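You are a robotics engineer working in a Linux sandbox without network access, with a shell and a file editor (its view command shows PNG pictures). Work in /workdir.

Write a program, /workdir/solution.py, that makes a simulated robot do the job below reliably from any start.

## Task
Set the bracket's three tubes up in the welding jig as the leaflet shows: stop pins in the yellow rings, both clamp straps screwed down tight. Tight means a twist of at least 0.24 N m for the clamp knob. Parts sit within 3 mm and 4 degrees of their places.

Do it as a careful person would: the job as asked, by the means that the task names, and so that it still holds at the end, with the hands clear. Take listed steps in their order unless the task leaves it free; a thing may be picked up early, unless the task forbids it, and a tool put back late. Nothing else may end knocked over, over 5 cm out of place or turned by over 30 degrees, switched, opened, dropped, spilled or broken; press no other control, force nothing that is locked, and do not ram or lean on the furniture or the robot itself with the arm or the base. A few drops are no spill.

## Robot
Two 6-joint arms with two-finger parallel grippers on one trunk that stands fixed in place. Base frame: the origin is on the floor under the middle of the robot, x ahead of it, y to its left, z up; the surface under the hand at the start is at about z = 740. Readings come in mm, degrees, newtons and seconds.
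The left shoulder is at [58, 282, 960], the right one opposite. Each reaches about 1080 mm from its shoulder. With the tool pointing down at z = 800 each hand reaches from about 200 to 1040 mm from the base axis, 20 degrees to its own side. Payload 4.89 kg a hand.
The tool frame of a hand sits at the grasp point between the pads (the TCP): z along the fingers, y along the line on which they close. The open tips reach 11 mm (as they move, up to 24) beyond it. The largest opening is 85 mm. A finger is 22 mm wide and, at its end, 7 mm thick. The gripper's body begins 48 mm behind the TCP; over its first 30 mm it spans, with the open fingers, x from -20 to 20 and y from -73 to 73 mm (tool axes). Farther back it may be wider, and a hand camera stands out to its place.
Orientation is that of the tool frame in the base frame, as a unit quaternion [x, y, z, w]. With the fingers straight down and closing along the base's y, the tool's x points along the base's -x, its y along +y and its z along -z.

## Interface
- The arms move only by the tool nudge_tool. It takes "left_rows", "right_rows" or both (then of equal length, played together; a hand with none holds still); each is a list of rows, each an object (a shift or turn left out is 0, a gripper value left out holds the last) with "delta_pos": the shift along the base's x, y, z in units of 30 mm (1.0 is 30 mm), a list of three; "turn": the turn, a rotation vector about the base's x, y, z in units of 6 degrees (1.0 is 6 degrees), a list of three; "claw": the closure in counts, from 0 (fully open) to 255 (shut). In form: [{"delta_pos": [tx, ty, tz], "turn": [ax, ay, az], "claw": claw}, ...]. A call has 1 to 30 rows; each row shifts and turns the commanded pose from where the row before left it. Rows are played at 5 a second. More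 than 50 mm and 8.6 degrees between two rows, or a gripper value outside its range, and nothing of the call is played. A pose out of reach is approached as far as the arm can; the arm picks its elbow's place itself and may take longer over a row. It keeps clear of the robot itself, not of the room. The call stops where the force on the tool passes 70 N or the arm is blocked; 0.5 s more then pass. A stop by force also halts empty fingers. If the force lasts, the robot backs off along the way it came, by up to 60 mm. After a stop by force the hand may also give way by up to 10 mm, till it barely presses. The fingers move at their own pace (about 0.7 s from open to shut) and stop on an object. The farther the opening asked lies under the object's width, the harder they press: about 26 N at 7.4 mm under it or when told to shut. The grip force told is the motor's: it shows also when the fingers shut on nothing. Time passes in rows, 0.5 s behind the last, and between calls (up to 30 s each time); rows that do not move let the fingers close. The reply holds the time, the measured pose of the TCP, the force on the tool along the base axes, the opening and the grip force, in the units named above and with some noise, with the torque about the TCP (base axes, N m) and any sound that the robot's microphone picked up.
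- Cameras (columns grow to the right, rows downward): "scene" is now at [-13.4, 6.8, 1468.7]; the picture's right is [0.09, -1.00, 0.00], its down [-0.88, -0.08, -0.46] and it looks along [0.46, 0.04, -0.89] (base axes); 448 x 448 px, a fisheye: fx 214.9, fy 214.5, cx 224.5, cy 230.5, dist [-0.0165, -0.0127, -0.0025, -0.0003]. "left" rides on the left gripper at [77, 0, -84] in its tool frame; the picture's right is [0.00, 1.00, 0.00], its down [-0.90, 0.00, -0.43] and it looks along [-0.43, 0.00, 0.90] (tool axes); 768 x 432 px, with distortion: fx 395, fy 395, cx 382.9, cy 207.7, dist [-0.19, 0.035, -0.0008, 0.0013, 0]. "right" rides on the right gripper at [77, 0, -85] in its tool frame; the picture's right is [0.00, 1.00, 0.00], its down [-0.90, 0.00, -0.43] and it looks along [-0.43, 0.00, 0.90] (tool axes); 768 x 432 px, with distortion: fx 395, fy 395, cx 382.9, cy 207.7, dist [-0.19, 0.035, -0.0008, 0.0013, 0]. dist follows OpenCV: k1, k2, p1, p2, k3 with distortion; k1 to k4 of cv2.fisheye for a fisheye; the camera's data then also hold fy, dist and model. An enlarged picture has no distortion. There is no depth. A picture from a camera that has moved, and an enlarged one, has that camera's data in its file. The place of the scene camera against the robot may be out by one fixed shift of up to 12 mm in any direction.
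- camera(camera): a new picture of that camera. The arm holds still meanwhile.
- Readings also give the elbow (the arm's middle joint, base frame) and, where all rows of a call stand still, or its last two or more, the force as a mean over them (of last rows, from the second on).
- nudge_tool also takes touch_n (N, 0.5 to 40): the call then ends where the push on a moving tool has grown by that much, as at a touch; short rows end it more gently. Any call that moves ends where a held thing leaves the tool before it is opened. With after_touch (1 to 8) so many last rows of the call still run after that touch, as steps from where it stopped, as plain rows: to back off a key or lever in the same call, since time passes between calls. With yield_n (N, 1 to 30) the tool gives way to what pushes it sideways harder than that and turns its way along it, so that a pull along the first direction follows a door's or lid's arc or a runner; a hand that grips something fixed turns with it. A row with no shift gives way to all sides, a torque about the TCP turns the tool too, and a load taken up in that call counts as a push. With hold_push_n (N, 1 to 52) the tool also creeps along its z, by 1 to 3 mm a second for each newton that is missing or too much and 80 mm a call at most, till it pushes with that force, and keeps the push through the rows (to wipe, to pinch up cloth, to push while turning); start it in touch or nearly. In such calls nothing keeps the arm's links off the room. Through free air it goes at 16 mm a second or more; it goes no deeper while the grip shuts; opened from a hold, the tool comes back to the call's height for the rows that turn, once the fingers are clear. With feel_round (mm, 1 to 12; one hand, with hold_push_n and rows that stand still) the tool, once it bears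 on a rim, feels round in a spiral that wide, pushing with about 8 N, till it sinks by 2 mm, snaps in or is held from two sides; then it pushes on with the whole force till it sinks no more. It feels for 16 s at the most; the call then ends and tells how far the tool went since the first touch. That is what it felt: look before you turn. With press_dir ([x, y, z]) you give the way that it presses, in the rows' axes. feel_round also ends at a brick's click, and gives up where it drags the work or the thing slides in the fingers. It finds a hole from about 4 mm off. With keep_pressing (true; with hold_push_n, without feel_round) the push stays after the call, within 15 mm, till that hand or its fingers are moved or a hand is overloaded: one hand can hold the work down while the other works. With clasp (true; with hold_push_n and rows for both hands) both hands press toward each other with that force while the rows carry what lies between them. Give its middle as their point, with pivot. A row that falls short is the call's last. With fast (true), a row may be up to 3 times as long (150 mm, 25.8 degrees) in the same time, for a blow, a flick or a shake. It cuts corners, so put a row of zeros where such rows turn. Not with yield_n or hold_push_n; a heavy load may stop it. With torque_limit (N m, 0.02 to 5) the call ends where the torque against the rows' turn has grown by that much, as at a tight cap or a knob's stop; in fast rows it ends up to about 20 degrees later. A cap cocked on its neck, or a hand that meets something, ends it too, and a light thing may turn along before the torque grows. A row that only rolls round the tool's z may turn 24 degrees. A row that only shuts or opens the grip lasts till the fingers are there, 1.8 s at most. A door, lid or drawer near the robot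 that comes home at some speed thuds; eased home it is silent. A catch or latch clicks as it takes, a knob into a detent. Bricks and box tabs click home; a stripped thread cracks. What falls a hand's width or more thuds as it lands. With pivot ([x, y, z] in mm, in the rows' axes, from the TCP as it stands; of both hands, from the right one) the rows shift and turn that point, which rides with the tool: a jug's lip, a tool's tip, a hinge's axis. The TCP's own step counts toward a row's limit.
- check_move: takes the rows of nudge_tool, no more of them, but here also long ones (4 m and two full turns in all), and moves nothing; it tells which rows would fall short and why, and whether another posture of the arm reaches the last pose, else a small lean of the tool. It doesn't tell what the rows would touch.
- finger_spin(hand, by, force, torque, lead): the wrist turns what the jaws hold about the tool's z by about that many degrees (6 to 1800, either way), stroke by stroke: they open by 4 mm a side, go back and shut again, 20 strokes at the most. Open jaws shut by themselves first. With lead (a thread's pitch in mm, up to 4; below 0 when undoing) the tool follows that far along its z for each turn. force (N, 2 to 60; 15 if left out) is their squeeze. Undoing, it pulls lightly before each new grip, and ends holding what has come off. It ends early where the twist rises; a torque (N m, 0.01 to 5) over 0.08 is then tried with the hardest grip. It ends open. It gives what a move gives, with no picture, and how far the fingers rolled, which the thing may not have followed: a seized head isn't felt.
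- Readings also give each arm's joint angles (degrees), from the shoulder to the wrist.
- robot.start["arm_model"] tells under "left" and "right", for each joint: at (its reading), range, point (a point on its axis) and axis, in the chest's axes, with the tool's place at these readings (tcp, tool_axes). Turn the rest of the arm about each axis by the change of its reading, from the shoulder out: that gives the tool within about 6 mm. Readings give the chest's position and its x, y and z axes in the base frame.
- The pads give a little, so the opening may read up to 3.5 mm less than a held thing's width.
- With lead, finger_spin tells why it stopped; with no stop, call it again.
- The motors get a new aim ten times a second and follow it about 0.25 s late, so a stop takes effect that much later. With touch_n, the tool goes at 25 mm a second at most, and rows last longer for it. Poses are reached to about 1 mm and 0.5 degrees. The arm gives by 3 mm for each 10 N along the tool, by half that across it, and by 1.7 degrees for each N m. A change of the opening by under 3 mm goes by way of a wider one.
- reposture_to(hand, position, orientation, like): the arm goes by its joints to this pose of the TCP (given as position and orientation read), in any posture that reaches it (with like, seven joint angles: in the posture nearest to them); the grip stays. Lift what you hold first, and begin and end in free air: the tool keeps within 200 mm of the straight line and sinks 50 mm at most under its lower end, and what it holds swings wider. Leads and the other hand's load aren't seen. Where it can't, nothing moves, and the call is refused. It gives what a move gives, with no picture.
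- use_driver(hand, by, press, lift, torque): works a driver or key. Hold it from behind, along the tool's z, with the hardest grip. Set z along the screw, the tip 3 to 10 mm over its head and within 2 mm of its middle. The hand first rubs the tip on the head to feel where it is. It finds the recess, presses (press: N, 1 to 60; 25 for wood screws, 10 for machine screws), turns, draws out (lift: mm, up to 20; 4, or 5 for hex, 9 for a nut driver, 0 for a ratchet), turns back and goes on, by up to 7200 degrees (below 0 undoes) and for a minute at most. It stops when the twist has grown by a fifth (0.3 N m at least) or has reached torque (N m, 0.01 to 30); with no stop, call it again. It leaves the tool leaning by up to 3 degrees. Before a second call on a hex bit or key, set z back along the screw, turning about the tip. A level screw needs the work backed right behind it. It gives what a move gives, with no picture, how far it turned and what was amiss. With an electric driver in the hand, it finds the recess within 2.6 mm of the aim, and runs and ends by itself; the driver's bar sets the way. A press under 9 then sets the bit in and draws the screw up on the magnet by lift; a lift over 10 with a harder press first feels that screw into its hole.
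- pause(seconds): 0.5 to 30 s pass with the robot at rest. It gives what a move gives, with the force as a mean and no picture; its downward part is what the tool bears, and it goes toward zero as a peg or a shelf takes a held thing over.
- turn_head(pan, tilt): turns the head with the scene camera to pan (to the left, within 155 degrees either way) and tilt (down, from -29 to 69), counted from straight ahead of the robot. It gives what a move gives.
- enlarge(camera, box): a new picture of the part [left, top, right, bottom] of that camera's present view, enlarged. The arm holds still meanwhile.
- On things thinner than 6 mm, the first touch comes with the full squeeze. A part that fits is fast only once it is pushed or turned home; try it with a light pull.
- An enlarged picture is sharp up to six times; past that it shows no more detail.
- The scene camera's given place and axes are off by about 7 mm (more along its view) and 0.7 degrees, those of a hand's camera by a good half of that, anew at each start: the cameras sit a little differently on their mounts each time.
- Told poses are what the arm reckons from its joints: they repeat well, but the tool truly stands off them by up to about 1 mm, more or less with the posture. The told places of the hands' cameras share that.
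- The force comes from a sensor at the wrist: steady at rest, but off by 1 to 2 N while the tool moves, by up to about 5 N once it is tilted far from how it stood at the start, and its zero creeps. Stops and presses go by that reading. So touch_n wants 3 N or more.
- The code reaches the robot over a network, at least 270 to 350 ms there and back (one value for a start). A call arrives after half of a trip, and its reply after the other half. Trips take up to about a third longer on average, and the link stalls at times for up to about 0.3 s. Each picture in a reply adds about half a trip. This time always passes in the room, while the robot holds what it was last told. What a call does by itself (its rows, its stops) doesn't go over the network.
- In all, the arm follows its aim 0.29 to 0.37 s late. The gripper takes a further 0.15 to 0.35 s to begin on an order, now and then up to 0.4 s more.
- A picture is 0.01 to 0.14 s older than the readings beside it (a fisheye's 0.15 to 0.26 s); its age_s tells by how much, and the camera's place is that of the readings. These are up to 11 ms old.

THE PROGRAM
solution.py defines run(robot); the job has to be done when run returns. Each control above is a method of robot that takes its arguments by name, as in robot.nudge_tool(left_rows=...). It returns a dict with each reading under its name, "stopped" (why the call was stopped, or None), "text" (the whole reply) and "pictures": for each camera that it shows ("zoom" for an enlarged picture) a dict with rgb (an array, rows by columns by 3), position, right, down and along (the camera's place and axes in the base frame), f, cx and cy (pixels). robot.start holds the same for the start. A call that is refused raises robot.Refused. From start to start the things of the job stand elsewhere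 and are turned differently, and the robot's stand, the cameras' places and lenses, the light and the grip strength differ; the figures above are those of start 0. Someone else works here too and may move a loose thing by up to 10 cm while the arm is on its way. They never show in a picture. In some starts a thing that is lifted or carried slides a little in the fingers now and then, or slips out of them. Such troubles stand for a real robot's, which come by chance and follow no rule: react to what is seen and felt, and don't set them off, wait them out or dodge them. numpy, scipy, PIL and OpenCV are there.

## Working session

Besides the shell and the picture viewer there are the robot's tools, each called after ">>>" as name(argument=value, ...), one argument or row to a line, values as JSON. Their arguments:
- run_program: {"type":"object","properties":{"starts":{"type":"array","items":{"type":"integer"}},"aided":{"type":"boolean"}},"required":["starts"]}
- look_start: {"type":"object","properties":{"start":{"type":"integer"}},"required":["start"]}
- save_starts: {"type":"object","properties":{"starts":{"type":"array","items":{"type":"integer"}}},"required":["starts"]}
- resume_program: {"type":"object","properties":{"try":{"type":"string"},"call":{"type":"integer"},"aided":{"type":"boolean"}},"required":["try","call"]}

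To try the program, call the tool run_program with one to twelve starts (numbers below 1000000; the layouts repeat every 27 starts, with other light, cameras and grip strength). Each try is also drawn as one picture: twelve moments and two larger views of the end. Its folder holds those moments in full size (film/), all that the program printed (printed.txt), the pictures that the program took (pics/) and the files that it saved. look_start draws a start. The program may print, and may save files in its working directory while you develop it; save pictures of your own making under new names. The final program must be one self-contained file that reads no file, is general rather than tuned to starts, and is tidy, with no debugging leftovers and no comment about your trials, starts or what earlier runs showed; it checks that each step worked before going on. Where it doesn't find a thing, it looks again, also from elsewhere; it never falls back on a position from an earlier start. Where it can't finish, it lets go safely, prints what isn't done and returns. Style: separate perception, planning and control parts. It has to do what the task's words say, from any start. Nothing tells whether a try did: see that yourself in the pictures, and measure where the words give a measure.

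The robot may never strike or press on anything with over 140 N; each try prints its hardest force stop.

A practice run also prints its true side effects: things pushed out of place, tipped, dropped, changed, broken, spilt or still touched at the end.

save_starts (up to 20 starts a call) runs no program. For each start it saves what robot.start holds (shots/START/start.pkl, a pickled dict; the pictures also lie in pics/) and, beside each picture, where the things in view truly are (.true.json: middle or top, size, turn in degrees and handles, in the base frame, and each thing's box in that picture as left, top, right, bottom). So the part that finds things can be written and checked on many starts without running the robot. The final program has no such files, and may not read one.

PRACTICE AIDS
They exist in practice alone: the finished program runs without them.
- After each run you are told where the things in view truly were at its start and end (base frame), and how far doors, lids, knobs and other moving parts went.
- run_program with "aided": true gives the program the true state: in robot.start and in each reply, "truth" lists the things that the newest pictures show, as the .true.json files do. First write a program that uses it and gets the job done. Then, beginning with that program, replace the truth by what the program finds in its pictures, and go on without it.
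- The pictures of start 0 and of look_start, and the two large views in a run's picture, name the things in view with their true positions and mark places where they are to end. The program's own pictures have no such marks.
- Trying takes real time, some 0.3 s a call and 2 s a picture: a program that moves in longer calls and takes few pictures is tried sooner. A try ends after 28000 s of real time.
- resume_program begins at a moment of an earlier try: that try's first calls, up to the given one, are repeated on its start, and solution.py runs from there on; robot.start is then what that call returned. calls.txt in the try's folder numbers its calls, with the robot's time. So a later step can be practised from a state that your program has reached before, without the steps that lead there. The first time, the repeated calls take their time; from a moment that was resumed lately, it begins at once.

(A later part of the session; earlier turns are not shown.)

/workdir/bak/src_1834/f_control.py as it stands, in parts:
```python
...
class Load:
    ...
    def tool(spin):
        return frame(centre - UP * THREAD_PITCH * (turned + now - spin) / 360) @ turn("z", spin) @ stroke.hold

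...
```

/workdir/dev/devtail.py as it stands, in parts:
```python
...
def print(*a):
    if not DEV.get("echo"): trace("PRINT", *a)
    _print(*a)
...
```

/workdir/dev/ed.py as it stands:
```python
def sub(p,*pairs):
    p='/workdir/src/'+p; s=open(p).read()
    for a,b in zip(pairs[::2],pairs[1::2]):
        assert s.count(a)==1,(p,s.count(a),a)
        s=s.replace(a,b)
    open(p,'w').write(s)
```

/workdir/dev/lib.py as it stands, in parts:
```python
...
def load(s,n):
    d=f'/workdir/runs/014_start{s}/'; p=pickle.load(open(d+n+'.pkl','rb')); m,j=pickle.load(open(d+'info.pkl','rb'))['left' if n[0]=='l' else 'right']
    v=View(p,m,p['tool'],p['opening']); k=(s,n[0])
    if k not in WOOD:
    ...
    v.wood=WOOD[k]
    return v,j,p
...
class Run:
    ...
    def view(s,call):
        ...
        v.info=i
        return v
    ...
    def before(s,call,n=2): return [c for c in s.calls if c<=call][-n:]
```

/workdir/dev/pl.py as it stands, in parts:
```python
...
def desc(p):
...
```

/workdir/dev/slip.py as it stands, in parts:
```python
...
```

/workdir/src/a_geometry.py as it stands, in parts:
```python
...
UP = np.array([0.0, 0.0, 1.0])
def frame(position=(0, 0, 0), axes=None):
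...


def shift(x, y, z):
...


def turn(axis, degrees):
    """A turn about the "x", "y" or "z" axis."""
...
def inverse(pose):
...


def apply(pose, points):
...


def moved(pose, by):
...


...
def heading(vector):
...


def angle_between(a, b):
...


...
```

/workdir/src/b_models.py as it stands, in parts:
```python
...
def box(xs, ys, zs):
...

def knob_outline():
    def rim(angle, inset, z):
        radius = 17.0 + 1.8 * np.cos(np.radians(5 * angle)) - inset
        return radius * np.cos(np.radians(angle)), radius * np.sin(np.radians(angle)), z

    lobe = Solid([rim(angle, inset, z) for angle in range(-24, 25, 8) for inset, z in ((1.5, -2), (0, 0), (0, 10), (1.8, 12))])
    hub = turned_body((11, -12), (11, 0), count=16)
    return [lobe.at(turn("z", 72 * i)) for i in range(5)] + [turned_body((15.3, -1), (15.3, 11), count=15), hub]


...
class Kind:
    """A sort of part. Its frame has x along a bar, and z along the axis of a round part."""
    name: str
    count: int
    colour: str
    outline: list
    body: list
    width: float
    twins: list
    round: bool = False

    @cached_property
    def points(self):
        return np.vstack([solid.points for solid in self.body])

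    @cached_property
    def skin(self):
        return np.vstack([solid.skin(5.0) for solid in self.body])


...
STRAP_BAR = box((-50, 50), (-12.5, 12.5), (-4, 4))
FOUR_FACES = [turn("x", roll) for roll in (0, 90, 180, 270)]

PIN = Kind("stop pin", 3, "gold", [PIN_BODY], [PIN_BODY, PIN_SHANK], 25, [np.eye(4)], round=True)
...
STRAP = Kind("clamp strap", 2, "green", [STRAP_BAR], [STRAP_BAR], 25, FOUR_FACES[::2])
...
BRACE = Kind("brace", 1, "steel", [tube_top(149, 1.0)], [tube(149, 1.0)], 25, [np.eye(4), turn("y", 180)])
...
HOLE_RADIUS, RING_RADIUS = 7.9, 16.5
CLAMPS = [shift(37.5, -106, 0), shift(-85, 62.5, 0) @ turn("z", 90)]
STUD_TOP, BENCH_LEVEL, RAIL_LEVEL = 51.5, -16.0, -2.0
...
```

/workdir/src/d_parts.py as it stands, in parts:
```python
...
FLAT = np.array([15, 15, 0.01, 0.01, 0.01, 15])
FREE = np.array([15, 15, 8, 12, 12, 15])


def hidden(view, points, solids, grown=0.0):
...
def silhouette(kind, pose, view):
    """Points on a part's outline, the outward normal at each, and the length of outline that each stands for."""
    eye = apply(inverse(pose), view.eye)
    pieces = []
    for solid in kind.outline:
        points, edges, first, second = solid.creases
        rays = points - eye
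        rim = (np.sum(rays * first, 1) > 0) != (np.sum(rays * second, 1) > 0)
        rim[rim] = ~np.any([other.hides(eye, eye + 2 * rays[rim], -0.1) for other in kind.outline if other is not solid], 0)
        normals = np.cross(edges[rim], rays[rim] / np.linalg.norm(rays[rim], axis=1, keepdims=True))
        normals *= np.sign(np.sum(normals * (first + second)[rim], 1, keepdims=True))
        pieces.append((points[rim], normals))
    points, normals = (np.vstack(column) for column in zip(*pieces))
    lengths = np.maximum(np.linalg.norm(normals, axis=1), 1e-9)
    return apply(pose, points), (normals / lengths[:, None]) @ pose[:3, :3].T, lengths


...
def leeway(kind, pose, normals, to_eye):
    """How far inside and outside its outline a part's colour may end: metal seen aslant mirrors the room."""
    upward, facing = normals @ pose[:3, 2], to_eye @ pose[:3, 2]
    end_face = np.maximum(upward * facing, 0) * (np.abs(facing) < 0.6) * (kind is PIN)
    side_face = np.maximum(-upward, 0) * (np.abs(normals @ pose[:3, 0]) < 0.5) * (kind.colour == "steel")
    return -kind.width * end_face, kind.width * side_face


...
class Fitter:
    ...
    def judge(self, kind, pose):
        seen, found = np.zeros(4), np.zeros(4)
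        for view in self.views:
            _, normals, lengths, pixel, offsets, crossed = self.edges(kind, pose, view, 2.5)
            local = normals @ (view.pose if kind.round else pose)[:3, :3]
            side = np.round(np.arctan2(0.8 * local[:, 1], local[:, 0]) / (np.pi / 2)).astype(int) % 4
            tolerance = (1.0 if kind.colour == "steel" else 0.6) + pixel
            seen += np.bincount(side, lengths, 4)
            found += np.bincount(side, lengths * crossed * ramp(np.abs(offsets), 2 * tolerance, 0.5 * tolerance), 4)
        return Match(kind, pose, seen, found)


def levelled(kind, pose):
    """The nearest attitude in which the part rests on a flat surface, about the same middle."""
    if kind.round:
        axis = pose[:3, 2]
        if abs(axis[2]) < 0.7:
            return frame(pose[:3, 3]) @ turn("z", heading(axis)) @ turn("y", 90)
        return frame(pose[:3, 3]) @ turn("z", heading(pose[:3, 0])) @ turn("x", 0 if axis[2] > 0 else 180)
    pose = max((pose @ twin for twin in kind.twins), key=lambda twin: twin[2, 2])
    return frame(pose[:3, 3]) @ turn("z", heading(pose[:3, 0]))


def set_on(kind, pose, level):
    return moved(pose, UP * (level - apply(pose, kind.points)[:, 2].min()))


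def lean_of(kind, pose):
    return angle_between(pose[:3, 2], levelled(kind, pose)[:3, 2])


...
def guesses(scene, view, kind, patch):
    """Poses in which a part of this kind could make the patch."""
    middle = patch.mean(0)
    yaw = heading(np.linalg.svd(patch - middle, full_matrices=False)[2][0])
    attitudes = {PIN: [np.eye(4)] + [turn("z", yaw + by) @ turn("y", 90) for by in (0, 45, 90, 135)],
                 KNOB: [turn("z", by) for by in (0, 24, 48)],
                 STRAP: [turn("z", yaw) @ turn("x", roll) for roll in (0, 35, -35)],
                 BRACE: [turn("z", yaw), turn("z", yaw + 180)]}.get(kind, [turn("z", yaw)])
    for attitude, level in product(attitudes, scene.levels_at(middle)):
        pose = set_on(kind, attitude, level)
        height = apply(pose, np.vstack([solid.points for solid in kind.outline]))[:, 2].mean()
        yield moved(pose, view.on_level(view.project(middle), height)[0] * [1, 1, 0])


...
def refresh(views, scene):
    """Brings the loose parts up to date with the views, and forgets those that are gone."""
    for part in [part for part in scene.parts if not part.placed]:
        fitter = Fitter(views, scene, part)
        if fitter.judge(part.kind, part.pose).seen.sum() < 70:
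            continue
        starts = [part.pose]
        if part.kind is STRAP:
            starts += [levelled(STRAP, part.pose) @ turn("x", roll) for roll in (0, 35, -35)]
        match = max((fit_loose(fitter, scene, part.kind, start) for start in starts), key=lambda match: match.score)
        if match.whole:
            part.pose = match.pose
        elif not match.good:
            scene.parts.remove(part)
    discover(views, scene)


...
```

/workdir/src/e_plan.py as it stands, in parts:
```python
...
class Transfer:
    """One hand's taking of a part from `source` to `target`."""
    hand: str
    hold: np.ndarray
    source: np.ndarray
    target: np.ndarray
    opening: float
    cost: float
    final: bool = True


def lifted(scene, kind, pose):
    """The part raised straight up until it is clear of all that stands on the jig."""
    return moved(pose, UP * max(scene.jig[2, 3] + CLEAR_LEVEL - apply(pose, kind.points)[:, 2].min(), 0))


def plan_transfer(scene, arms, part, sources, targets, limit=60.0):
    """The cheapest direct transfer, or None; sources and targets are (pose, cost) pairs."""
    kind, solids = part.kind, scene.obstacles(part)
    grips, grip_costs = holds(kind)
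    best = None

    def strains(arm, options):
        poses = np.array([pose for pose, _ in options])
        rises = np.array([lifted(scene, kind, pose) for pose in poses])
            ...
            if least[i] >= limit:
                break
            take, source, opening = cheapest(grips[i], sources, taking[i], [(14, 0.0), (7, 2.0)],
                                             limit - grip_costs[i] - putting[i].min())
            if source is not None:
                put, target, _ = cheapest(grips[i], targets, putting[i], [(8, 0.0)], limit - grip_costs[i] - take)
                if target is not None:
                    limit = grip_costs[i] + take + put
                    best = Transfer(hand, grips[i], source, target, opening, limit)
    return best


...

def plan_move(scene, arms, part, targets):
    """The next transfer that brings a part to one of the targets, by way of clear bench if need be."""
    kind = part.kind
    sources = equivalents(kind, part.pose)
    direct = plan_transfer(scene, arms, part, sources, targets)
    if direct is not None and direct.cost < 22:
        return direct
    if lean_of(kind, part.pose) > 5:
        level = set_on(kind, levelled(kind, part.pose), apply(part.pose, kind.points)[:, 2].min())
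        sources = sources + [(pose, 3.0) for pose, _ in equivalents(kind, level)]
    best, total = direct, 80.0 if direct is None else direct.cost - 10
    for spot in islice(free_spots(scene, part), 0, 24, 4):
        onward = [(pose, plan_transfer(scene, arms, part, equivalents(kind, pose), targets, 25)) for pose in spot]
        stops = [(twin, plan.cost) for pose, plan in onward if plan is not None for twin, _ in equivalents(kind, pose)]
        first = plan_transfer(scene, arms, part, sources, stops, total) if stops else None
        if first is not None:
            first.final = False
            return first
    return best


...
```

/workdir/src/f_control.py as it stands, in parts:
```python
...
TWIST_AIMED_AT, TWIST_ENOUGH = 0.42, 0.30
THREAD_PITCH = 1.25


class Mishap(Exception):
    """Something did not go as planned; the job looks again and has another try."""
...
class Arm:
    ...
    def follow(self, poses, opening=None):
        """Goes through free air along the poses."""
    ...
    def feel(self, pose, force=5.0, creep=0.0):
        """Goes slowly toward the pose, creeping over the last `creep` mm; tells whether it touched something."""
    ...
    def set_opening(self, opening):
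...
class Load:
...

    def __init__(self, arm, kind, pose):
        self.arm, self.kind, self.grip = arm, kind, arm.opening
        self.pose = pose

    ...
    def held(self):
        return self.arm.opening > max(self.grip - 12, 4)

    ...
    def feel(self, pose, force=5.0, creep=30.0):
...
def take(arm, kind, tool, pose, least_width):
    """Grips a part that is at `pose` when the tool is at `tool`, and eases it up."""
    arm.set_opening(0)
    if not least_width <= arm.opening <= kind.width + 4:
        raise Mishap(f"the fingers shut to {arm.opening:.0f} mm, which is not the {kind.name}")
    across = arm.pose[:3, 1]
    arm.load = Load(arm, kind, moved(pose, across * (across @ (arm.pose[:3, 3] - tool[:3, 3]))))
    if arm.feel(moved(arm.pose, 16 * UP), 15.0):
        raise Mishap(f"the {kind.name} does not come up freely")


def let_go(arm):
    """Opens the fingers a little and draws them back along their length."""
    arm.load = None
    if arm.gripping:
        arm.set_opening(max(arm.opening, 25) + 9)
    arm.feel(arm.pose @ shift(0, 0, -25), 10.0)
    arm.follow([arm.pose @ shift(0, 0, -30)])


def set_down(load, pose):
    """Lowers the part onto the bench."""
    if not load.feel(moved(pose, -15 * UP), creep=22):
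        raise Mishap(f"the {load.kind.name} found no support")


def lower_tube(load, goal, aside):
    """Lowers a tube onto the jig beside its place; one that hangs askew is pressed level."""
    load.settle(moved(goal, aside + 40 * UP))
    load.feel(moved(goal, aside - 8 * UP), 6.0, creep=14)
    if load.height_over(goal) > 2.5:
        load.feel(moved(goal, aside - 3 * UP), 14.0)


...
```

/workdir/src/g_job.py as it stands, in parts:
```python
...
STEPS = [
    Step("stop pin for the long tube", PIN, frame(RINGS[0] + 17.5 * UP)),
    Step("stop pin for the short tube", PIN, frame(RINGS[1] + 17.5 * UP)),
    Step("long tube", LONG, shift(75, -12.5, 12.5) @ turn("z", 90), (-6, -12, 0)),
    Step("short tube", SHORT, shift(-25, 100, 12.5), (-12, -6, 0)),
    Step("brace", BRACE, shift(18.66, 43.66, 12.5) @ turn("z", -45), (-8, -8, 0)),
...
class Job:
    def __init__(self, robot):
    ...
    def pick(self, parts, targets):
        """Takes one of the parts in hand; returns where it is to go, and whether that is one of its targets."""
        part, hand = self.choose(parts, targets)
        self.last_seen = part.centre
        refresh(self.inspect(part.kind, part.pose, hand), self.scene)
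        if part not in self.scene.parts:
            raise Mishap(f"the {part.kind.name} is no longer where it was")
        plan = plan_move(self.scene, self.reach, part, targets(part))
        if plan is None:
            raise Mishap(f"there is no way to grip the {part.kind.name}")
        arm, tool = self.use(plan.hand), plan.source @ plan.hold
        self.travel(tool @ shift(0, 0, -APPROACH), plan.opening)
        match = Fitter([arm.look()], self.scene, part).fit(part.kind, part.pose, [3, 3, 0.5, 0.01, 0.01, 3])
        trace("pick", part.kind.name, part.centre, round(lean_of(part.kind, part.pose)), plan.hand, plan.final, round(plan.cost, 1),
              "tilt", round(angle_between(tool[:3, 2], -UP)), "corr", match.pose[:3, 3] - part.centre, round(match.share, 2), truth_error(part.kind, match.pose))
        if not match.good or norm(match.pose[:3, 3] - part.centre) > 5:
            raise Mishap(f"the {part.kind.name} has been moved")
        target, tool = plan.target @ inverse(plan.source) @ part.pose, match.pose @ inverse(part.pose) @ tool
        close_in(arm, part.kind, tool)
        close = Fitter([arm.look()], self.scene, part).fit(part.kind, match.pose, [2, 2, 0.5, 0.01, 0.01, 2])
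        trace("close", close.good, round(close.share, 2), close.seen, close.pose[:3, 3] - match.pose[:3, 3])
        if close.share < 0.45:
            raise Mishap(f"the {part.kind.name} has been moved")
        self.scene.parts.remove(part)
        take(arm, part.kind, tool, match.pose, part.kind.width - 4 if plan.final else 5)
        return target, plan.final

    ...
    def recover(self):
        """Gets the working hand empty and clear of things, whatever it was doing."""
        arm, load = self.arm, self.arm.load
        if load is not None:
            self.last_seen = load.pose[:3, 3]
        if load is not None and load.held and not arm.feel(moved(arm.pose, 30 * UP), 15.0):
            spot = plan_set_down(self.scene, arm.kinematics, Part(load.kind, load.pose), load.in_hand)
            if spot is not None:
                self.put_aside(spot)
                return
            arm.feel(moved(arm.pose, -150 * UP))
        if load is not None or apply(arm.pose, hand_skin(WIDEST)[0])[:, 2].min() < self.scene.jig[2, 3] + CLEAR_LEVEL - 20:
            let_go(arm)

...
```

```bash
cd /workdir && grep -v "^turned" runs/020_start10/trace.txt | tail -50 | cut -c1-260; echo; grep -v "^turned" runs/020_start24/trace.txt | tail -30 | cut -c1-260; cat dev/q6.py dev/pl.py
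```

```text
[132] close True 0.99 [  0.  104.9   0.  105. ] [-0.  -0.1 -0.5]
[136] in hand True 0.95 [ 0.  -0.1  0.2] [ 0.   0.2 -0. ] jig [-0.5 -0.4  0.3] TRUE-this [ 1.   0.6 -0.5] yaw 0 tilt 0
[145] placed [-0.  -0.2  0.4] [-0.8 -1.5  0.5]
[152] sits short tube True 0.99 [-1.1 -0.  -0.6] [-0.9 -0.6 -0.1] TRUE-this [ 0.5  0.5 -0.4] yaw 0 tilt 0
[152] == brace 396.5
[158] pick brace [834.9 234.2 752.9] 0 left True 1.6 tilt 0 corr [ 0.3 -0.5  0.3] 0.97 TRUE-this [ 0.8  0.3 -0.7] yaw -0 tilt 0
[162] close True 0.91 [ 0.  75.1 33.6 98.8] [ 0.2 -0.2 -0.3]
[166] in hand True 0.87 [-0.2  0.5  0. ] [ 0.2  0.3 -0.2] jig [ 0.1 -0.2  0.2] TRUE-this [ 1.1 -0.1 -0.8] yaw 0 tilt 0
[176] placed [-1.1  1.4  0.4] [-0.3 -1.3  0.9]
[183] sits brace True 0.98 [ 0.1  0.1 -0.8] [0.1 0.3 0.9] TRUE-this [-0.1  1.  -0.4] yaw 1 tilt 0
[183] == stop pin for the brace 466.3
[190] pick stop pin [ 872.8 -386.4  771.9] 0 right True 1.7 tilt 0 corr [-0.2 -0.1 -0.2] 0.91 TRUE-this [ 0.4  0.5 -0.3] yaw 0 tilt 0
[194] close True 0.98 [36.2 18.6 36.9 18.9] [0.4 0.3 0.1]
[198] in hand True 0.95 [ 0.   0.  -0.1] [ 0.2 -0.1  0. ] jig [ 0.3  0.4 -0. ] TRUE-this [ 0.5  0.4 -0.8] yaw 0 tilt 0
[202] placed [ 0.4  0.1 -0.3] [-0.3 -0.5  0.7]
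[209] sits stop pin True 0.97 [ 0.4  0.2 -1.4] [-0.1  0.  -0.1] TRUE-this [ 0.6  0.6 -0.4] yaw 0 tilt 0
[209] == strap on the long tube 531.5
[215] pick clamp strap [ 757.3 -285.5  758.4] 0 right True 1.6 tilt 0 corr [ 0.1  0.3 -0.1] 1.0 TRUE-this [ 0.5  0.2 -0.4] yaw -0 tilt 0
[218] close True 1.0 [25.  78.6 24.9 78.4] [ 0.5 -0.  -0.3]
[222] in hand True 1.0 [ 0.3 -0.2 -0.1] [-0.   0.2 -0.1] jig [-0.   0.3  0.2] TRUE-this [ 0.  -0.2 -0. ] yaw -0 tilt 0
[228] STOP stopped in row 3 (right hand): it sank and bears again, or is held from two sides; the commanded pose is now the measured one
[228] placed [-1.  -0.6 -0.8] [0.7 0.  0.5]
[235] sits clamp strap True 0.99 [-1.1 -0.5 -0.2] [-0.3 -0.2 -0.3] TRUE-this [-0.7  0.6 -0.4] yaw 0 tilt 0
[235] == strap on the short tube 602.8
[241] pick clamp strap [ 761.8 -378.5  752.1] 44 right False 13.8 tilt 0 corr [ 0.3  0.1 -0.3] 1.0 TRUE-this [-0.1  0.4 -0.3] yaw -0 tilt 44
[244] close True 1.0 [17.1 76.9 25.8 78.3] [ 0.3  0.2 -0. ]
[246] PRINT Trouble: the clamp strap slipped out of the fingers.
[249] == strap on the short tube 645.5
[257] PRINT Trouble: the clamp strap is no longer where it was.
[257] == strap on the short tube 675.6
[265] PRINT Trouble: the clamp strap is no longer where it was.
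[265] == strap on the short tube 708.3
[273] PRINT Trouble: the clamp strap is no longer where it was.
[273] == strap on the short tube 740.2
[281] PRINT Trouble: the clamp strap is no longer where it was.
[281] == strap on the short tube 772.1
[289] PRINT Trouble: the clamp strap is no longer where it was.
[289] == strap on the short tube 803.6
[297] PRINT Trouble: the clamp strap is no longer where it was.
[297] == strap on the short tube 835.3
[305] PRINT Trouble: the clamp strap is no longer where it was.
[305] == strap on the short tube 868.0
[313] PRINT Trouble: the clamp strap is no longer where it was.
[313] == strap on the short tube 899.9
[321] PRINT Trouble: the clamp strap is no longer where it was.
[321] == strap on the short tube 931.1
[329] PRINT Trouble: the clamp strap is no longer where it was.
[329] == strap on the short tube 962.6
[337] PRINT Trouble: the clamp strap is no longer where it was.
[338] PRINT Not done: strap on the short tube, knob on the long tube's strap, knob on the short tube's strap.

[250] close True 1.0 [23.5 83.7 26.7 79. ] [0.2 0.2 0.2]
[257] == strap on the short tube 630.4
[261] PRINT Trouble: the clamp strap is no longer where it was.
[261] == strap on the short tube 640.5
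[270] search [ 771.2 -431.1  756.4] [(' knob', [1114.0, -301.0, 752.0], 0), (' knob', [746.0, -464.0, 752.0], 0), ('strap', [720.0, -351.0, 748.0], 81)]
[274] PRINT Trouble: there is no way to grip the clamp strap.
[274] == strap on the short tube 682.2
[278] PRINT Trouble: there is no way to grip the clamp strap.
[278] == strap on the short tube 712.0
[282] PRINT Trouble: there is no way to grip the clamp strap.
[282] == strap on the short tube 740.8
[288] pick clamp strap [ 722.1 -351.3  752.6] 90 right False 15.5 tilt 0 corr [ 0.1 -0.2 -0.1] 1.0 TRUE-this [0.8 0.4 0. ] yaw 0 tilt 90
[291] close True 1.0 [16.7 80.6 15.4 70.4] [0.2 0.3 0. ]
[298] == strap on the short tube 801.7
[302] PRINT Trouble: the clamp strap is no longer where it was.
[302] == strap on the short tube 811.8
[311] search [ 771.2 -431.1  756.4] [(' knob', [1114.0, -301.0, 752.0], 0), (' knob', [746.0, -464.0, 752.0], 0), ('strap', [719.0, -350.0, 749.0], 80)]
[315] PRINT Trouble: there is no way to grip the clamp strap.
[315] == strap on the short tube 854.1
[321] pick clamp strap [ 721.4 -350.4  753. ] 90 right False 15.0 tilt 0 corr [-0.  -0.  -0.2] 1.0 TRUE-this [ 0.6  0.4 -0.3] yaw 1 tilt 90
[323] close True 1.0 [15.5 70.6 16.7 80.7] [ 0.1  0.2 -0.1]
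[330] == strap on the short tube 913.7
[334] PRINT Trouble: the clamp strap is no longer where it was.
[334] == strap on the short tube 923.6
[343] search [ 771.2 -431.1  756.4] [(' knob', [1114.0, -301.0, 752.0], 0), (' knob', [746.0, -464.0, 752.0], 0), ('strap', [719.0, -349.0, 748.0], 80)]
[347] PRINT Trouble: there is no way to grip the clamp strap.
[347] == strap on the short tube 964.8
[353] pick clamp strap [ 721.1 -350.5  753.9] 91 right False 13.8 tilt 0 corr [ 0.6 -0.3 -0.2] 1.0 TRUE-this [ 0.3  0.8 -1.2] yaw 0 tilt 90
[357] close True 1.0 [15.6 70.7 18.4 80.8] [ 0.1  0.6 -0.2]
[365] PRINT Not done: strap on the short tube, knob on the long tube's strap, knob on the short tube's strap.
"""refresh failure: run:call:kindname"""
exec(open('/workdir/dev/lib.py').read())
ims=[]
for a in sys.argv[1:]:
    d,c,kn=a.split(':'); R=Run(d); cs=R.before(int(c)); V=[R.view(c) for c in cs]; sc=R.scene(cs[0])
    def dist(p): return sum(norm(v.project(p.centre)-(384,140)) for v in V)
    part=min((p for p in sc.parts if kn in p.kind.name and not p.placed),key=dist); k=part.kind
    F=Fitter(V,sc,part); m=fit_loose(F,sc,k,part.pose)
    print(a,'was',part.centre,part.pose[:3,2],'fit',m.pose[:3,3],m.good,m.whole,m.seen,m.found,[(t['centre'],t['tilt']) for t in V[1].info['truth'] or [] if kn in t['name']])
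    for v in V:
        im=v.rgb[:,:,::-1].copy(); draw(im,v,k,part.pose); draw(im,v,k,m.pose,col=(255,255,0))
        lk=cv2.cvtColor((v.likeness[k.colour]*255).astype(np.uint8),cv2.COLOR_GRAY2BGR)
        pts,n,l,px,off,cr=F.edges(k,m.pose,v,2.5)
        for q,ok in zip(v.project(pts),cr): cv2.circle(lk,tuple(np.round(q).astype(int).tolist()),1,(0,255,0) if ok else (0,0,255),-1)
        if k.colour=='steel': ims+=[im,lk]
        else: ims+=[cv2.resize(x[20:260,234:534],None,fx=1.5,fy=1.5,interpolation=cv2.INTER_CUBIC) for x in (im,lk)]
tile(ims,2 if k.colour=='steel' else 4)
exec(open('/workdir/dev/lib.py').read())
d=pickle.load(open('shots/0/start.pkl','rb')); arms={h:Kinematics(d['arm_model'][h],np.array(d['chest position'])) for h in ('left','right')}
JI=pickle.load(open('dev/jigs.pkl','rb'))
def truth_scene(s):
    th={}
    for c in ['scene','right','left']:
        for t in json.load(open(f'shots/{s}/pics/000_{c}.true.json'))['things']: th[(t['name'],tuple(t['centre']))]=t
    J=JI[s]; J=J[:3,3] if np.ndim(J)==2 else J
    jig=shift(813+50*round((J[0]-813)/50),50*round(J[1]/50),756); sc=Scene(jig)
    sc.leaflet=LEAFLET.at(jig@shift(230,0,-16))
    for t in th.values():
        k,P=true_pose(t)
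        if not t['tilt']: P=set_on(k,P,754 if t['centre'][2]==758 else 740)
        elif k is PIN: P=set_on(k,frame(t['centre'])@turn('z',t['yaw'])@turn('y',90)@shift(0,0,7),740)
        else:
            opts=[P@turn(ax,sg*t['tilt']) for sg in(1,-1) for ax in ('x' if t['tilt']>20 else 'y')]
            P=max(opts,key=lambda Q:min(f.distance(apply(Q,k.skin)).min() for f in sc.fixtures[1:])); P=set_on(k,P,740)
        sc.parts.append(Part(k,P))
    return sc
def desc(p):
    a=arms[p.hand]; T,U=p.source@p.hold,p.target@p.hold
    return f"{p.hand[0]}{'' if p.final else '*'} c{p.cost:.0f} t{angle_between(T[:3,2],-UP):.0f}/{angle_between(U[:3,2],-UP):.0f}"
if __name__=='__main__':
  for s in [int(a) for a in sys.argv[1:]] or range(27):
    sc=truth_scene(s); out=[]; t0=time.time()
    for st in STEPS:
        for it in range(3):
            c=[(plan_move(sc,arms,q,st.targets(sc.jig)),q) for q in sc.parts if q.kind is st.kind and not q.placed]
            c=[x for x in c if x[0]]
            if not c: out.append(st.name+' FAIL'); break
            p,q=min(c,key=lambda x:x[0].cost); q.pose=p.target; out.append(st.kind.name.split()[0 if st.kind.colour=='steel' else 1]+':'+desc(p))
            if p.final: q.placed=True; break
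        if st.kind is KNOB and c:
            k=plan_stroke(sc,arms,q); out.append('STROKE FAIL' if k is None else f'[{k.hand[0]} {angle_between(k.hold[:3,2],-UP):.0f} {k.first-k.last}]')
    print(s,sc.jig[:2,3].astype(int),f'{time.time()-t0:.0f}s',' '.join(out),flush=True)
```

```bash
cd /workdir && cp -r src bak/src_020 && python dev/slip.py 018 019 020 2>&1 | tail -40; cat dev/p1.py | head -40; cat dev/exp4.py | head -40
```

```text
exec(open('/workdir/dev/lib.py').read())
ims=[]
for s in (0,4,6,10,14,24):
    TR=[t for c in ('scene','right','left') for t in json.load(open(f'shots/{s}/pics/000_{c}.true.json'))['things']]
    t0=time.time(); v,j,p=load(s,'rc0'); sc=Scene(j)
    Lf=find_leaflet([load(s,n)[0] for n in ('rc0','rc1','rc2','rw0')],j); t1=time.time()
    print(s,'leaflet',None if Lf is None else (apply(inverse(j),Lf[:3,3]),heading(Lf[:3,0])),round(t1-t0,1))
    if Lf is not None: sc.leaflet=LEAFLET.at(Lf)
    for h in 'rl':
        V=[load(s,h+n)[0] for n in ('w0','w1')]; discover(V,sc)
    print('  time',round(time.time()-t1,1),'missing',[k.name for k in sc.missing()])
    for q in sc.parts: print('   ',err(q,TR))
    for n in ('rw0','lw0'):
        v=load(s,n)[0]; im=big(v,1); wire(im,v,sc.leaflet)
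        for q in sc.parts: draw(im,v,q.kind,q.pose)
        ims.append(im)
    pickle.dump([(KINDS.index(q.kind),q.pose) for q in sc.parts]+[Lf],open(f'dev/scene{s}.pkl','wb'))
tile(ims[4:12],2)
def run(robot):
    st={'last':robot.start}; L=H(robot,'left',st); R=H(robot,'right',st)
    L.travel(moved(ori(0),[560,480,1100]))
    R.travel(moved(ori(10),[680,-60,1120])); v=R.pic('s0')
    jig=match_holes(v,shift(850,20,756),(160,200),range(-20,21,2))
    j=calib(R,jig,'rc')
    for name,X,yaws in (('knob',(645,-341,752),(0,-90)),('pin',(850,-249,764),(-10,)),('brace',(770,368,752),())):
        for yaw in yaws:
            for tilt in (-25,25,40):
                T=R.aim(X,ori(yaw,tilt),230,12)
                if not R.k.reaches(T): continue
                R.travel(T,z=950); v=R.pic(); c=v.project(np.array(X,float)); R.pic(f'{name}_{yaw}_{tilt}',[c[0]-64,c[1]-36,c[0]+64,c[1]+36] if name=='knob' else [c[0]-96,c[1]-54,c[0]+96,c[1]+54])
    for w in (85,60,45,35,25,0):
        T=moved(ori(0),[750,-470,775]); R.travel(T,z=0 if w<85 else 950,claw=claw(w),hold=5); R.pic(f'f{w}')
        R.go(moved(T,[0,0,-35]),touch_n=4,hold=0,step=3); R.rep(f'touch {w}')
        R.go(T)
    pickle.dump(j,open('jig.pkl','wb'))
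```

```bash
cd /workdir && cat dev/slip.py; for r in 018 019 020; do python dev/slip.py $r; done; grep -h "PRINT Trouble" runs/01[789]*/trace.txt runs/020*/trace.txt | sed 's/^\[[0-9]*\] //' | sort | uniq -c | sort -rn
```

```text
import pickle,sys,glob,numpy as np
np.set_printoptions(suppress=True,precision=1,linewidth=250)
for d in sorted(glob.glob('/workdir/runs/'+sys.argv[1]+'_start*')):
    s,l=pickle.load(open(d+'/log.pkl','rb'))
    for i,(n,k,r) in enumerate(l):
        if r.get('stopped') and 'left the tool' in r['stopped']:
            h='left' if 'left_rows' in k else 'right'
            print('=====',d.split('/')[-1],i+1,r['stopped'][:50],[x for x in r if x.startswith('sound') or 'heard' in x or 'micro' in x], r['text'].splitlines()[-3:])
            for j in range(i-2,i+4):
                n,k,r=l[j]
                if n=='camera': continue
                p=np.array(r[h+'_position']); T=sorted(r.get('truth') or [],key=lambda t:np.linalg.norm(np.array(t['centre'][:2])-np.array(l[i][2][h+'_position'][:2])))
                T=[t for t in T if t['name'] in('stop pin','clamp knob','clamp strap','long leg tube','short leg tube','mitred brace')][:2]
                print(j+1,r['clock'],p,r[h+'_gripper_width'],r[h+'_finger_force'],[(t['name'],t['centre'],t['yaw'],t['tilt']) for t in T])
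===== 019_start13 208 stopped in row 3 (right hand): the held thing left [] ['chest axes: [[1.0, 0.0, -0.0005], [0.0, 1.0, 0.0001], [0.0005, -0.0001, 1.0]]', 'head pan, tilt: [-11.4, 54.5]', 'stopped in row 3 (right hand): the held thing left the tool; the commanded pose is now the measured one']
206 506.8 [1082.3 -170.7  793.2] 24.8 30.7 [('stop pin', [1094.0, -166.0, 765.0], -17.0, 1), ('clamp knob', [905.0, -163.0, 752.0], 46.0, 0)]
207 508.5 [1082.3 -170.6  809.7] 25.3 0.7 [('stop pin', [1091.0, -165.0, 765.0], -23.0, 2), ('clamp knob', [905.0, -163.0, 752.0], 46.0, 0)]
208 509.9 [1083.3 -171.4  831. ] 0.0 23.8 [('stop pin', [1100.0, -163.0, 764.0], -17.0, 0), ('clamp knob', [905.0, -163.0, 752.0], 46.0, 0)]
209 511.4 [1082.6 -170.7  832.3] 34.0 0.0 [('stop pin', [1100.0, -163.0, 764.0], -17.0, 0), ('clamp knob', [905.0, -163.0, 752.0], 46.0, 0)]
210 513.8 [1067.2 -176.8  852. ] 34.0 0.1 [('stop pin', [1100.0, -163.0, 764.0], -17.0, 0), ('clamp knob', [905.0, -163.0, 752.0], 46.0, 0)]
211 515.1 [1048.3 -183.9  876.1] 34.0 0.0 [('stop pin', [1100.0, -163.0, 764.0], -17.0, 0), ('clamp knob', [905.0, -163.0, 752.0], 46.0, 0)]
===== 019_start23 106 stopped in row 8 (left hand): the held thing left  [] ['chest axes: [[1.0, -0.0002, 0.0], [0.0002, 1.0, 0.0001], [0.0, -0.0001, 1.0]]', 'head pan, tilt: [0.6, 51.3]', 'stopped in row 8 (left hand): the held thing left the tool; the commanded pose is now the measured one']
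104 276.5 [918.4 206.4 774.7] 25.0 29.7 [('long leg tube', [932.0, 205.0, 752.0], -7.0, 0), ('stop pin', [813.0, 75.0, 766.0], 95.0, 0)]
105 278.5 [918.8 206.9 790. ] 25.0 29.6 [('long leg tube', [932.0, 205.0, 768.0], -7.0, 0), ('stop pin', [813.0, 75.0, 766.0], 95.0, 0)]
106 280.9 [926.1 159.1 876.4] 0.0 24.5 [('long leg tube', [936.0, 222.0, 752.0], -5.0, 0), ('stop pin', [813.0, 75.0, 766.0], 95.0, 0)]
107 282.5 [926.1 159.8 876.4] 33.9 0.0 [('long leg tube', [936.0, 222.0, 752.0], -5.0, 0), ('stop pin', [813.0, 75.0, 766.0], 95.0, 0)]
108 284.9 [914.4 163.8 898.2] 33.9 0.0 [('long leg tube', [936.0, 222.0, 752.0], -5.0, 0), ('stop pin', [813.0, 75.0, 766.0], 95.0, 0)]
109 286.4 [900.6 168.9 924.9] 33.9 0.1 [('long leg tube', [936.0, 222.0, 752.0], -5.0, 0), ('stop pin', [813.0, 75.0, 766.0], 95.0, 0)]
===== 019_start23 203 stopped in row 7 (left hand): the held thing left  [] ['chest axes: [[1.0, -0.0006, 0.0001], [0.0006, 1.0, 0.0003], [-0.0001, -0.0003, 1.0]]', 'head pan, tilt: [0.6, 51.3]', 'stopped in row 7 (left hand): the held thing left the tool; the commanded pose is now the measured one']
201 501.0 [789.  327.9 769. ] 25.0 29.1 [('mitred brace', [790.0, 325.0, 752.0], -72.0, 0), ('stop pin', [812.0, 76.0, 766.0], 101.0, 0)]
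202 503.0 [789.5 328.3 785.3] 25.0 30.2 [('mitred brace', [790.0, 325.0, 769.0], -72.0, 0), ('stop pin', [812.0, 76.0, 766.0], 101.0, 0)]
203 505.3 [811.8 282.4 865. ] 0.0 24.1 [('mitred brace', [795.0, 325.0, 752.0], -67.0, 0), ('stop pin', [812.0, 76.0, 766.0], 101.0, 0)]
204 506.9 [811.7 284.5 865.8] 33.9 0.1 [('mitred brace', [795.0, 325.0, 752.0], -67.0, 0), ('stop pin', [812.0, 76.0, 766.0], 101.0, 0)]
205 509.3 [809.5 290.1 890.4] 33.9 0.1 [('mitred brace', [795.0, 325.0, 752.0], -67.0, 0), ('stop pin', [812.0, 76.0, 766.0], 101.0, 0)]
206 510.8 [807.1 296.5 919.9] 33.9 0.1 [('mitred brace', [795.0, 325.0, 752.0], -67.0, 0), ('stop pin', [812.0, 76.0, 766.0], 101.0, 0)]
===== 019_start25 80 stopped in row 8 (right hand): the held thing left [] ['chest axes: [[1.0, 0.0006, 0.0001], [-0.0006, 1.0, -0.0006], [-0.0001, 0.0006, 1.0]]', 'head pan, tilt: [-11.1, 42.8]', 'stopped in row 8 (right hand): the held thing left the tool; the commanded pose is now the measured one']
78 207.9 [ 899.4 -223.6  788.5] 24.8 25.3 [('stop pin', [963.0, -75.0, 766.0], 168.0, 0), ('stop pin', [901.0, -222.0, 764.0], -167.0, 0)]
79 209.9 [ 900.3 -223.6  804.6] 24.8 25.1 [('stop pin', [963.0, -75.0, 766.0], 168.0, 0), ('stop pin', [902.0, -222.0, 781.0], -167.0, 0)]
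80 212.3 [ 890.9 -129.   882.8] 0.0 19.5 [('stop pin', [870.0, -201.0, 752.0], -122.0, 90), ('stop pin', [963.0, -75.0, 766.0], 168.0, 0)]
81 214.1 [ 891.1 -130.2  883.2] 34.0 0.1 [('stop pin', [870.0, -201.0, 752.0], -122.0, 90), ('stop pin', [963.0, -75.0, 766.0], 168.0, 0)]
82 216.5 [ 887.4 -132.7  908.5] 34.0 0.0 [('stop pin', [870.0, -201.0, 752.0], -122.0, 90), ('stop pin', [963.0, -75.0, 766.0], 168.0, 0)]
83 217.9 [ 882.3 -135.6  939.1] 34.0 0.0 [('stop pin', [870.0, -201.0, 752.0], -122.0, 90), ('stop pin', [963.0, -75.0, 766.0], 168.0, 0)]
     15 PRINT Trouble: the clamp strap is no longer where it was.
      5 PRINT Trouble: there is no way to grip the clamp strap.
      2 PRINT Trouble: the stop pin slipped out of the fingers.
      2 PRINT Trouble: the stop pin is no longer where it was.
      2 PRINT Trouble: the short tube is no longer where it was.
      2 PRINT Trouble: the short tube has been moved.
      2 PRINT Trouble: the right arm did not get where it should (it fell short).
      1 PRINT Trouble: the long tube slipped out of the fingers.
      1 PRINT Trouble: the long tube is no longer where it was.
      1 PRINT Trouble: the long tube has been moved.
      1 PRINT Trouble: the left arm did not get where it should (stopped in row 1 (left hand): the force on the tool passed its limit at 70 N (the readings are from after the stop); the commanded pose is now the measured one).
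      1 PRINT Trouble: the left arm did not get where it should (it fell short).
      1 PRINT Trouble: the clamp strap slipped out of the fingers.
      1 PRINT Trouble: the clamp strap has been moved.
      1 PRINT Trouble: the clamp knob stuck 4 mm over its seat.
      1 PRINT Trouble: the clamp knob is no longer where it was.
      1 PRINT Trouble: the brace slipped out of the fingers.
```

```bash
cd /workdir && cat > /tmp/e1.py <<'EOF'
exec(open('dev/ed.py').read())
sub('b_models.py',
'''def knob_outline():''',
'''def brace_side(length, side):
    """The face that is uppermost when the brace lies on its side."""
    return box((-length / 2, length / 2), (11.5 * side, 12.3 * side), (-12, 12))


def knob_outline():''',
'''    round: bool = False

    @cached_property
    def points(self):''',
'''    round: bool = False

    def outline_in(self, pose):
        return [BRACE_SIDES[int(pose[2, 1] > 0)]] if self is BRACE and abs(pose[2, 1]) > 0.7 else self.outline

    @cached_property
    def points(self):''',
'''FOUR_FACES = [''', '''BRACE_SIDES = [brace_side(146, -1), brace_side(101, 1)]
FOUR_FACES = [''',
'''CLAMPS = [shift(37.5, -106, 0)''', '''CLAMPS = [shift(37.5, -106.6, 0)''')

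sub('d_parts.py',
'''    eye = apply(inverse(pose), view.eye)
    pieces = []
    for solid in kind.outline:''',
'''    eye, outline = apply(inverse(pose), view.eye), kind.outline_in(pose)
    pieces = []
    for solid in outline:''',
'''for other in kind.outline if other is not solid], 0)''', '''for other in outline if other is not solid], 0)''',
'''    upward, facing = normals @ pose[:3, 2], to_eye @ pose[:3, 2]
    end_face = np.maximum(upward * facing, 0) * (np.abs(facing) < 0.6) * (kind is PIN)
    side_face = np.maximum(-upward, 0) * (np.abs(normals @ pose[:3, 0]) < 0.5) * (kind.colour == "steel")
''',
'''    facing = to_eye @ pose[:3, 2]
    end_face = np.maximum(normals @ pose[:3, 2] * facing, 0) * (np.abs(facing) < 0.6) * (kind is PIN)
    side_face = np.maximum(-normals[:, 2], 0) * (np.abs(normals @ pose[:3, 0]) < 0.5) * (kind.colour == "steel")
''',
'''            local = normals @ (view.pose if kind.round else pose)[:3, :3]''',
'''            local = normals @ (view.pose if kind.round else turn("z", heading(pose[:3, 0])))[:3, :3]''',
'''    pose = max((pose @ twin for twin in kind.twins), key=lambda twin: twin[2, 2])
    return frame(pose[:3, 3]) @ turn("z", heading(pose[:3, 0]))


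def set_on''',
'''    pose = right_way_up(kind, pose)
    on_edge = abs(roll_of(pose)) > (72 if kind is STRAP else 45)
    return frame(pose[:3, 3]) @ turn("z", heading(pose[:3, 0])) @ turn("x", 90 * np.sign(roll_of(pose)) * on_edge)


def set_on''',
'''def levelled(kind, pose):''',
'''def right_way_up(kind, pose):
    return max((pose @ twin for twin in kind.twins), key=lambda twin: twin[2, 2])


def roll_of(pose):
    return float(np.degrees(np.arctan2(pose[2, 1], pose[2, 2])))


def levelled(kind, pose):''',
'''    return angle_between(pose[:3, 2], levelled(kind, pose)[:3, 2])''',
'''    return angle_between(right_way_up(kind, pose)[:3, 2], levelled(kind, pose)[:3, 2])''',
'''for roll in (0, 35, -35)],
                 BRACE: [turn("z", yaw), turn("z", yaw + 180)]}''',
'''for roll in STRAP_ROLLS],
                 BRACE: [turn("z", yaw) @ turn("x", roll) for roll in (0, 90, 180, 270)]}''',
'''        height = apply(pose, np.vstack([solid.points for solid in kind.outline]))[:, 2].mean()''',
'''        pose = right_way_up(kind, pose)
        height = apply(pose, np.vstack([solid.points for solid in kind.outline_in(pose)]))[:, 2].mean()''',
'''            starts += [levelled(STRAP, part.pose) @ turn("x", roll) for roll in (0, 35, -35)]''',
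'''            flat, level = frame(part.centre) @ turn("z", heading(part.pose[:3, 0])), bottom_of(STRAP, part.pose)
            starts += [set_on(STRAP, flat @ turn("x", roll), level) for roll in STRAP_ROLLS]''',
'''def set_on(kind, pose, level):
    return moved(pose, UP * (level - apply(pose, kind.points)[:, 2].min()))''',
'''def bottom_of(kind, pose):
    return apply(pose, kind.points)[:, 2].min()


def set_on(kind, pose, level):
    return moved(pose, UP * (level - bottom_of(kind, pose)))''',
'''FREE = np.array([15, 15, 8, 12, 12, 15])
''', '''FREE = np.array([15, 15, 8, 12, 12, 15])
STRAP_ROLLS = (0, 35, -35, 90)
''')

sub('e_plan.py',
'''    pose = max((pose @ twin for twin in kind.twins), key=lambda twin: twin[2, 2])
    return [(pose @ turn("z", spin), 0.0) for spin in ((0,) if kind is BRACE else (0, 180))]''',
'''    return [(right_way_up(kind, pose) @ turn("z", spin), 0.0) for spin in ((0,) if kind is BRACE else (0, 180))]''',
'''CLEAR_LEVEL - apply(pose, kind.points)[:, 2].min(), 0))''', '''CLEAR_LEVEL - bottom_of(kind, pose), 0))''',
'''def plan_move(scene, arms, part, targets):''',
'''def plan_tipping(scene, arms, part):
    """A transfer that takes a bar by its upper edge and leans it over on clear bench, so that it falls flat."""
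    kind, pose = part.kind, right_way_up(part.kind, part.pose)
    source = shift(*pose[:2, 3], bottom_of(kind, pose) + 21.5) @ turn("z", heading(pose[:3, 0]))
    lean = turn("x", -55 * np.sign(roll_of(pose)))
    targets = [(shift(*rest[:2, 3], scene.jig[2, 3] + BENCH_LEVEL + 27) @ turn("z", heading(rest[:3, 0])) @ lean, 0.0)
               for spot in islice(free_spots(scene, part), 0, 40, 4) for rest in spot]
    return plan_transfer(scene, arms, part, [(source, 0.0)], targets, final=False) if targets else None


def plan_move(scene, arms, part, targets):''',
'''    if lean_of(kind, part.pose) > 5:
        level = set_on(kind, levelled(kind, part.pose), apply(part.pose, kind.points)[:, 2].min())''',
'''    if not kind.round and abs(roll_of(right_way_up(kind, part.pose))) > 22:
        return plan_tipping(scene, arms, part) or direct
    if lean_of(kind, part.pose) > 5:
        level = set_on(kind, levelled(kind, part.pose), bottom_of(kind, part.pose))''',
'''def plan_transfer(scene, arms, part, sources, targets, limit=60.0):''',
'''def plan_transfer(scene, arms, part, sources, targets, limit=60.0, final=True):''',
'''                    best = Transfer(hand, grips[i], source, target, opening, limit)''',
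'''                    best = Transfer(hand, grips[i], source, target, opening, limit, final)''',
'''    final: bool = True
''', '''    final: bool
''',
'''        first = plan_transfer(scene, arms, part, sources, stops, total) if stops else None
        if first is not None:
            first.final = False
            return first''',
'''        first = plan_transfer(scene, arms, part, sources, stops, total, final=False) if stops else None
        if first is not None:
            return first''')

sub('f_control.py',
'''    def __init__(self, arm, kind, pose):
        self.arm, self.kind, self.grip = arm, kind, arm.opening
''', '''    def __init__(self, arm, kind, pose, least_width):
        self.arm, self.kind, self.least_width = arm, kind, least_width
''',
'''        return self.arm.opening > max(self.grip - 12, 4)''', '''        return self.arm.opening > self.least_width - 2''',
'''(arm.pose[:3, 3] - tool[:3, 3]))))''', '''(arm.pose[:3, 3] - tool[:3, 3]))), least_width)''',
'''        arm.set_opening(max(arm.opening, 25) + 9)''', '''        arm.set_opening(arm.opening + 9)''',
'''    """Lowers the part onto the bench."""
    if not load.feel(moved(pose, -15 * UP), creep=22):
        raise Mishap(f"the {load.kind.name} found no support")
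''',
'''    """Lowers the part onto the bench; a rolled hand leaves its lower finger room to open."""
    if not load.feel(moved(pose, -20 * UP), creep=27):
        raise Mishap(f"the {load.kind.name} found no support")
    if abs(load.arm.pose[2, 1]) > 0.3:
        load.arm.follow([moved(load.arm.pose, 4 * UP)])
''',
'''    load.feel(moved(goal, aside - 8 * UP), 6.0, creep=14)''', '''    load.feel(moved(goal, aside - 12 * UP), 6.0, creep=18)''',
'''THREAD_PITCH = 1.25
''', '''THREAD_PITCH = 1.25
THINNEST_GRIP = 5.0
''')
sub('g_job.py',
'''part.kind.width - 4 if plan.final else 5)''', '''part.kind.width - 4 if plan.final else THINNEST_GRIP)''',
'''            self.last_seen = load.pose[:3, 3]
''', '''            self.last_seen, load.least_width = load.pose[:3, 3], THINNEST_GRIP
''')
EOF
python /tmp/e1.py && cat > dev/t_edge.py <<'EOF'
exec(open('/workdir/dev/pl.py').read().split("if __name__")[0])
for d,cs in (('020_start10',[257,265]),('020_start24',[261,270,274,286])):
    R=Run(d)
    for c in cs:
        b=R.before(c); V=[R.view(x) for x in b]; sc=R.scene(b[0]); t0=time.time()
        refresh(V,sc)
        for p in sc.parts:
            if p.kind is STRAP and not p.placed:
                print(d,b,p.centre,round(roll_of(right_way_up(STRAP,p.pose))),[(t['centre'],t['tilt']) for t in V[1].info['truth'] if 'strap' in t['name']],round(time.time()-t0,1))
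                pl=plan_move(sc,arms,p,STEPS[7].targets(sc.jig)); print('   ',pl and (desc(pl),pl.target[:3,3],(pl.source@pl.hold)[:3,3]),round(time.time()-t0,1))
for d,c in (('020_start10',240),('020_start24',246)):
    R=Run(d); b=R.before(c); V=[R.view(x) for x in b]; sc=R.scene(b[0]); refresh(V,sc)
    for p in sc.parts:
        if p.kind is STRAP and not p.placed:
            pl=plan_move(sc,arms,p,STEPS[7].targets(sc.jig)); print(d,b,p.centre,round(roll_of(right_way_up(STRAP,p.pose))),pl and (desc(pl),pl.target[:3,3],(pl.source@pl.hold)[:3,3]))
EOF
python dev/t_edge.py
```

```text
020_start10 [255, 257] [ 761.8 -378.9  752.9] 90 [([849.0, -156.0, 785.0], 0), ([762.0, -379.0, 752.0], 90)] 0.5
    ('r* c7 t0/55', array([ 791.7, -500.6,  767.4]), array([ 761.8, -378.9,  783.2])) 1.0
020_start10 [263, 265] [ 761.6 -379.   752.9] 90 [([849.0, -156.0, 785.0], 0), ([762.0, -379.0, 752.0], 90)] 0.6
    ('r* c7 t0/55', array([ 791.7, -500.6,  767.4]), array([ 761.6, -379. ,  783.2])) 1.0
020_start24 [259, 261] [ 722.1 -351.3  752.9] 90 [([900.0, -157.0, 785.0], 0), ([723.0, -351.0, 752.0], 90)] 0.4
    ('r* c8 t0/55', array([ 841.2, -411.3,  767.4]), array([ 722.1, -351.3,  783.2])) 0.8
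020_start24 [268, 270] [ 720.7 -351.2  752.9] -90 [([900.0, -157.0, 785.0], 0), ([723.0, -351.0, 752.0], 90)] 0.4
    ('r* c8 t0/55', array([ 780.9, -531.1,  767.4]), array([ 720.7, -351.2,  783.2])) 1.1
020_start24 [272, 274] [ 721.6 -351.2  752.9] -90 [([900.0, -157.0, 785.0], 0), ([723.0, -351.0, 752.0], 90)] 0.4
    ('r* c8 t0/55', array([ 841.2, -411.3,  767.4]), array([ 721.6, -351.2,  783.2])) 1.1
020_start24 [284, 286] [ 722.1 -351.3  752.9] 90 [([900.0, -157.0, 785.0], 0), ([723.0, -351.0, 752.0], 90)] 0.4
    ('r* c8 t0/55', array([ 810.9, -531.2,  767.4]), array([ 722.1, -351.3,  783.2])) 0.8
020_start10 [237, 239] [ 761.8 -378.5  752.1] 44 ('r* c7 t0/55', array([ 821.7, -500.6,  767.4]), array([ 761.8, -378.5,  783.2]))
020_start24 [244, 246] [ 742.1 -378.4  751.2] 39 ('r* c7 t0/55', array([ 870.9, -531.4,  767.4]), array([ 742.1, -378.4,  782.8]))
```

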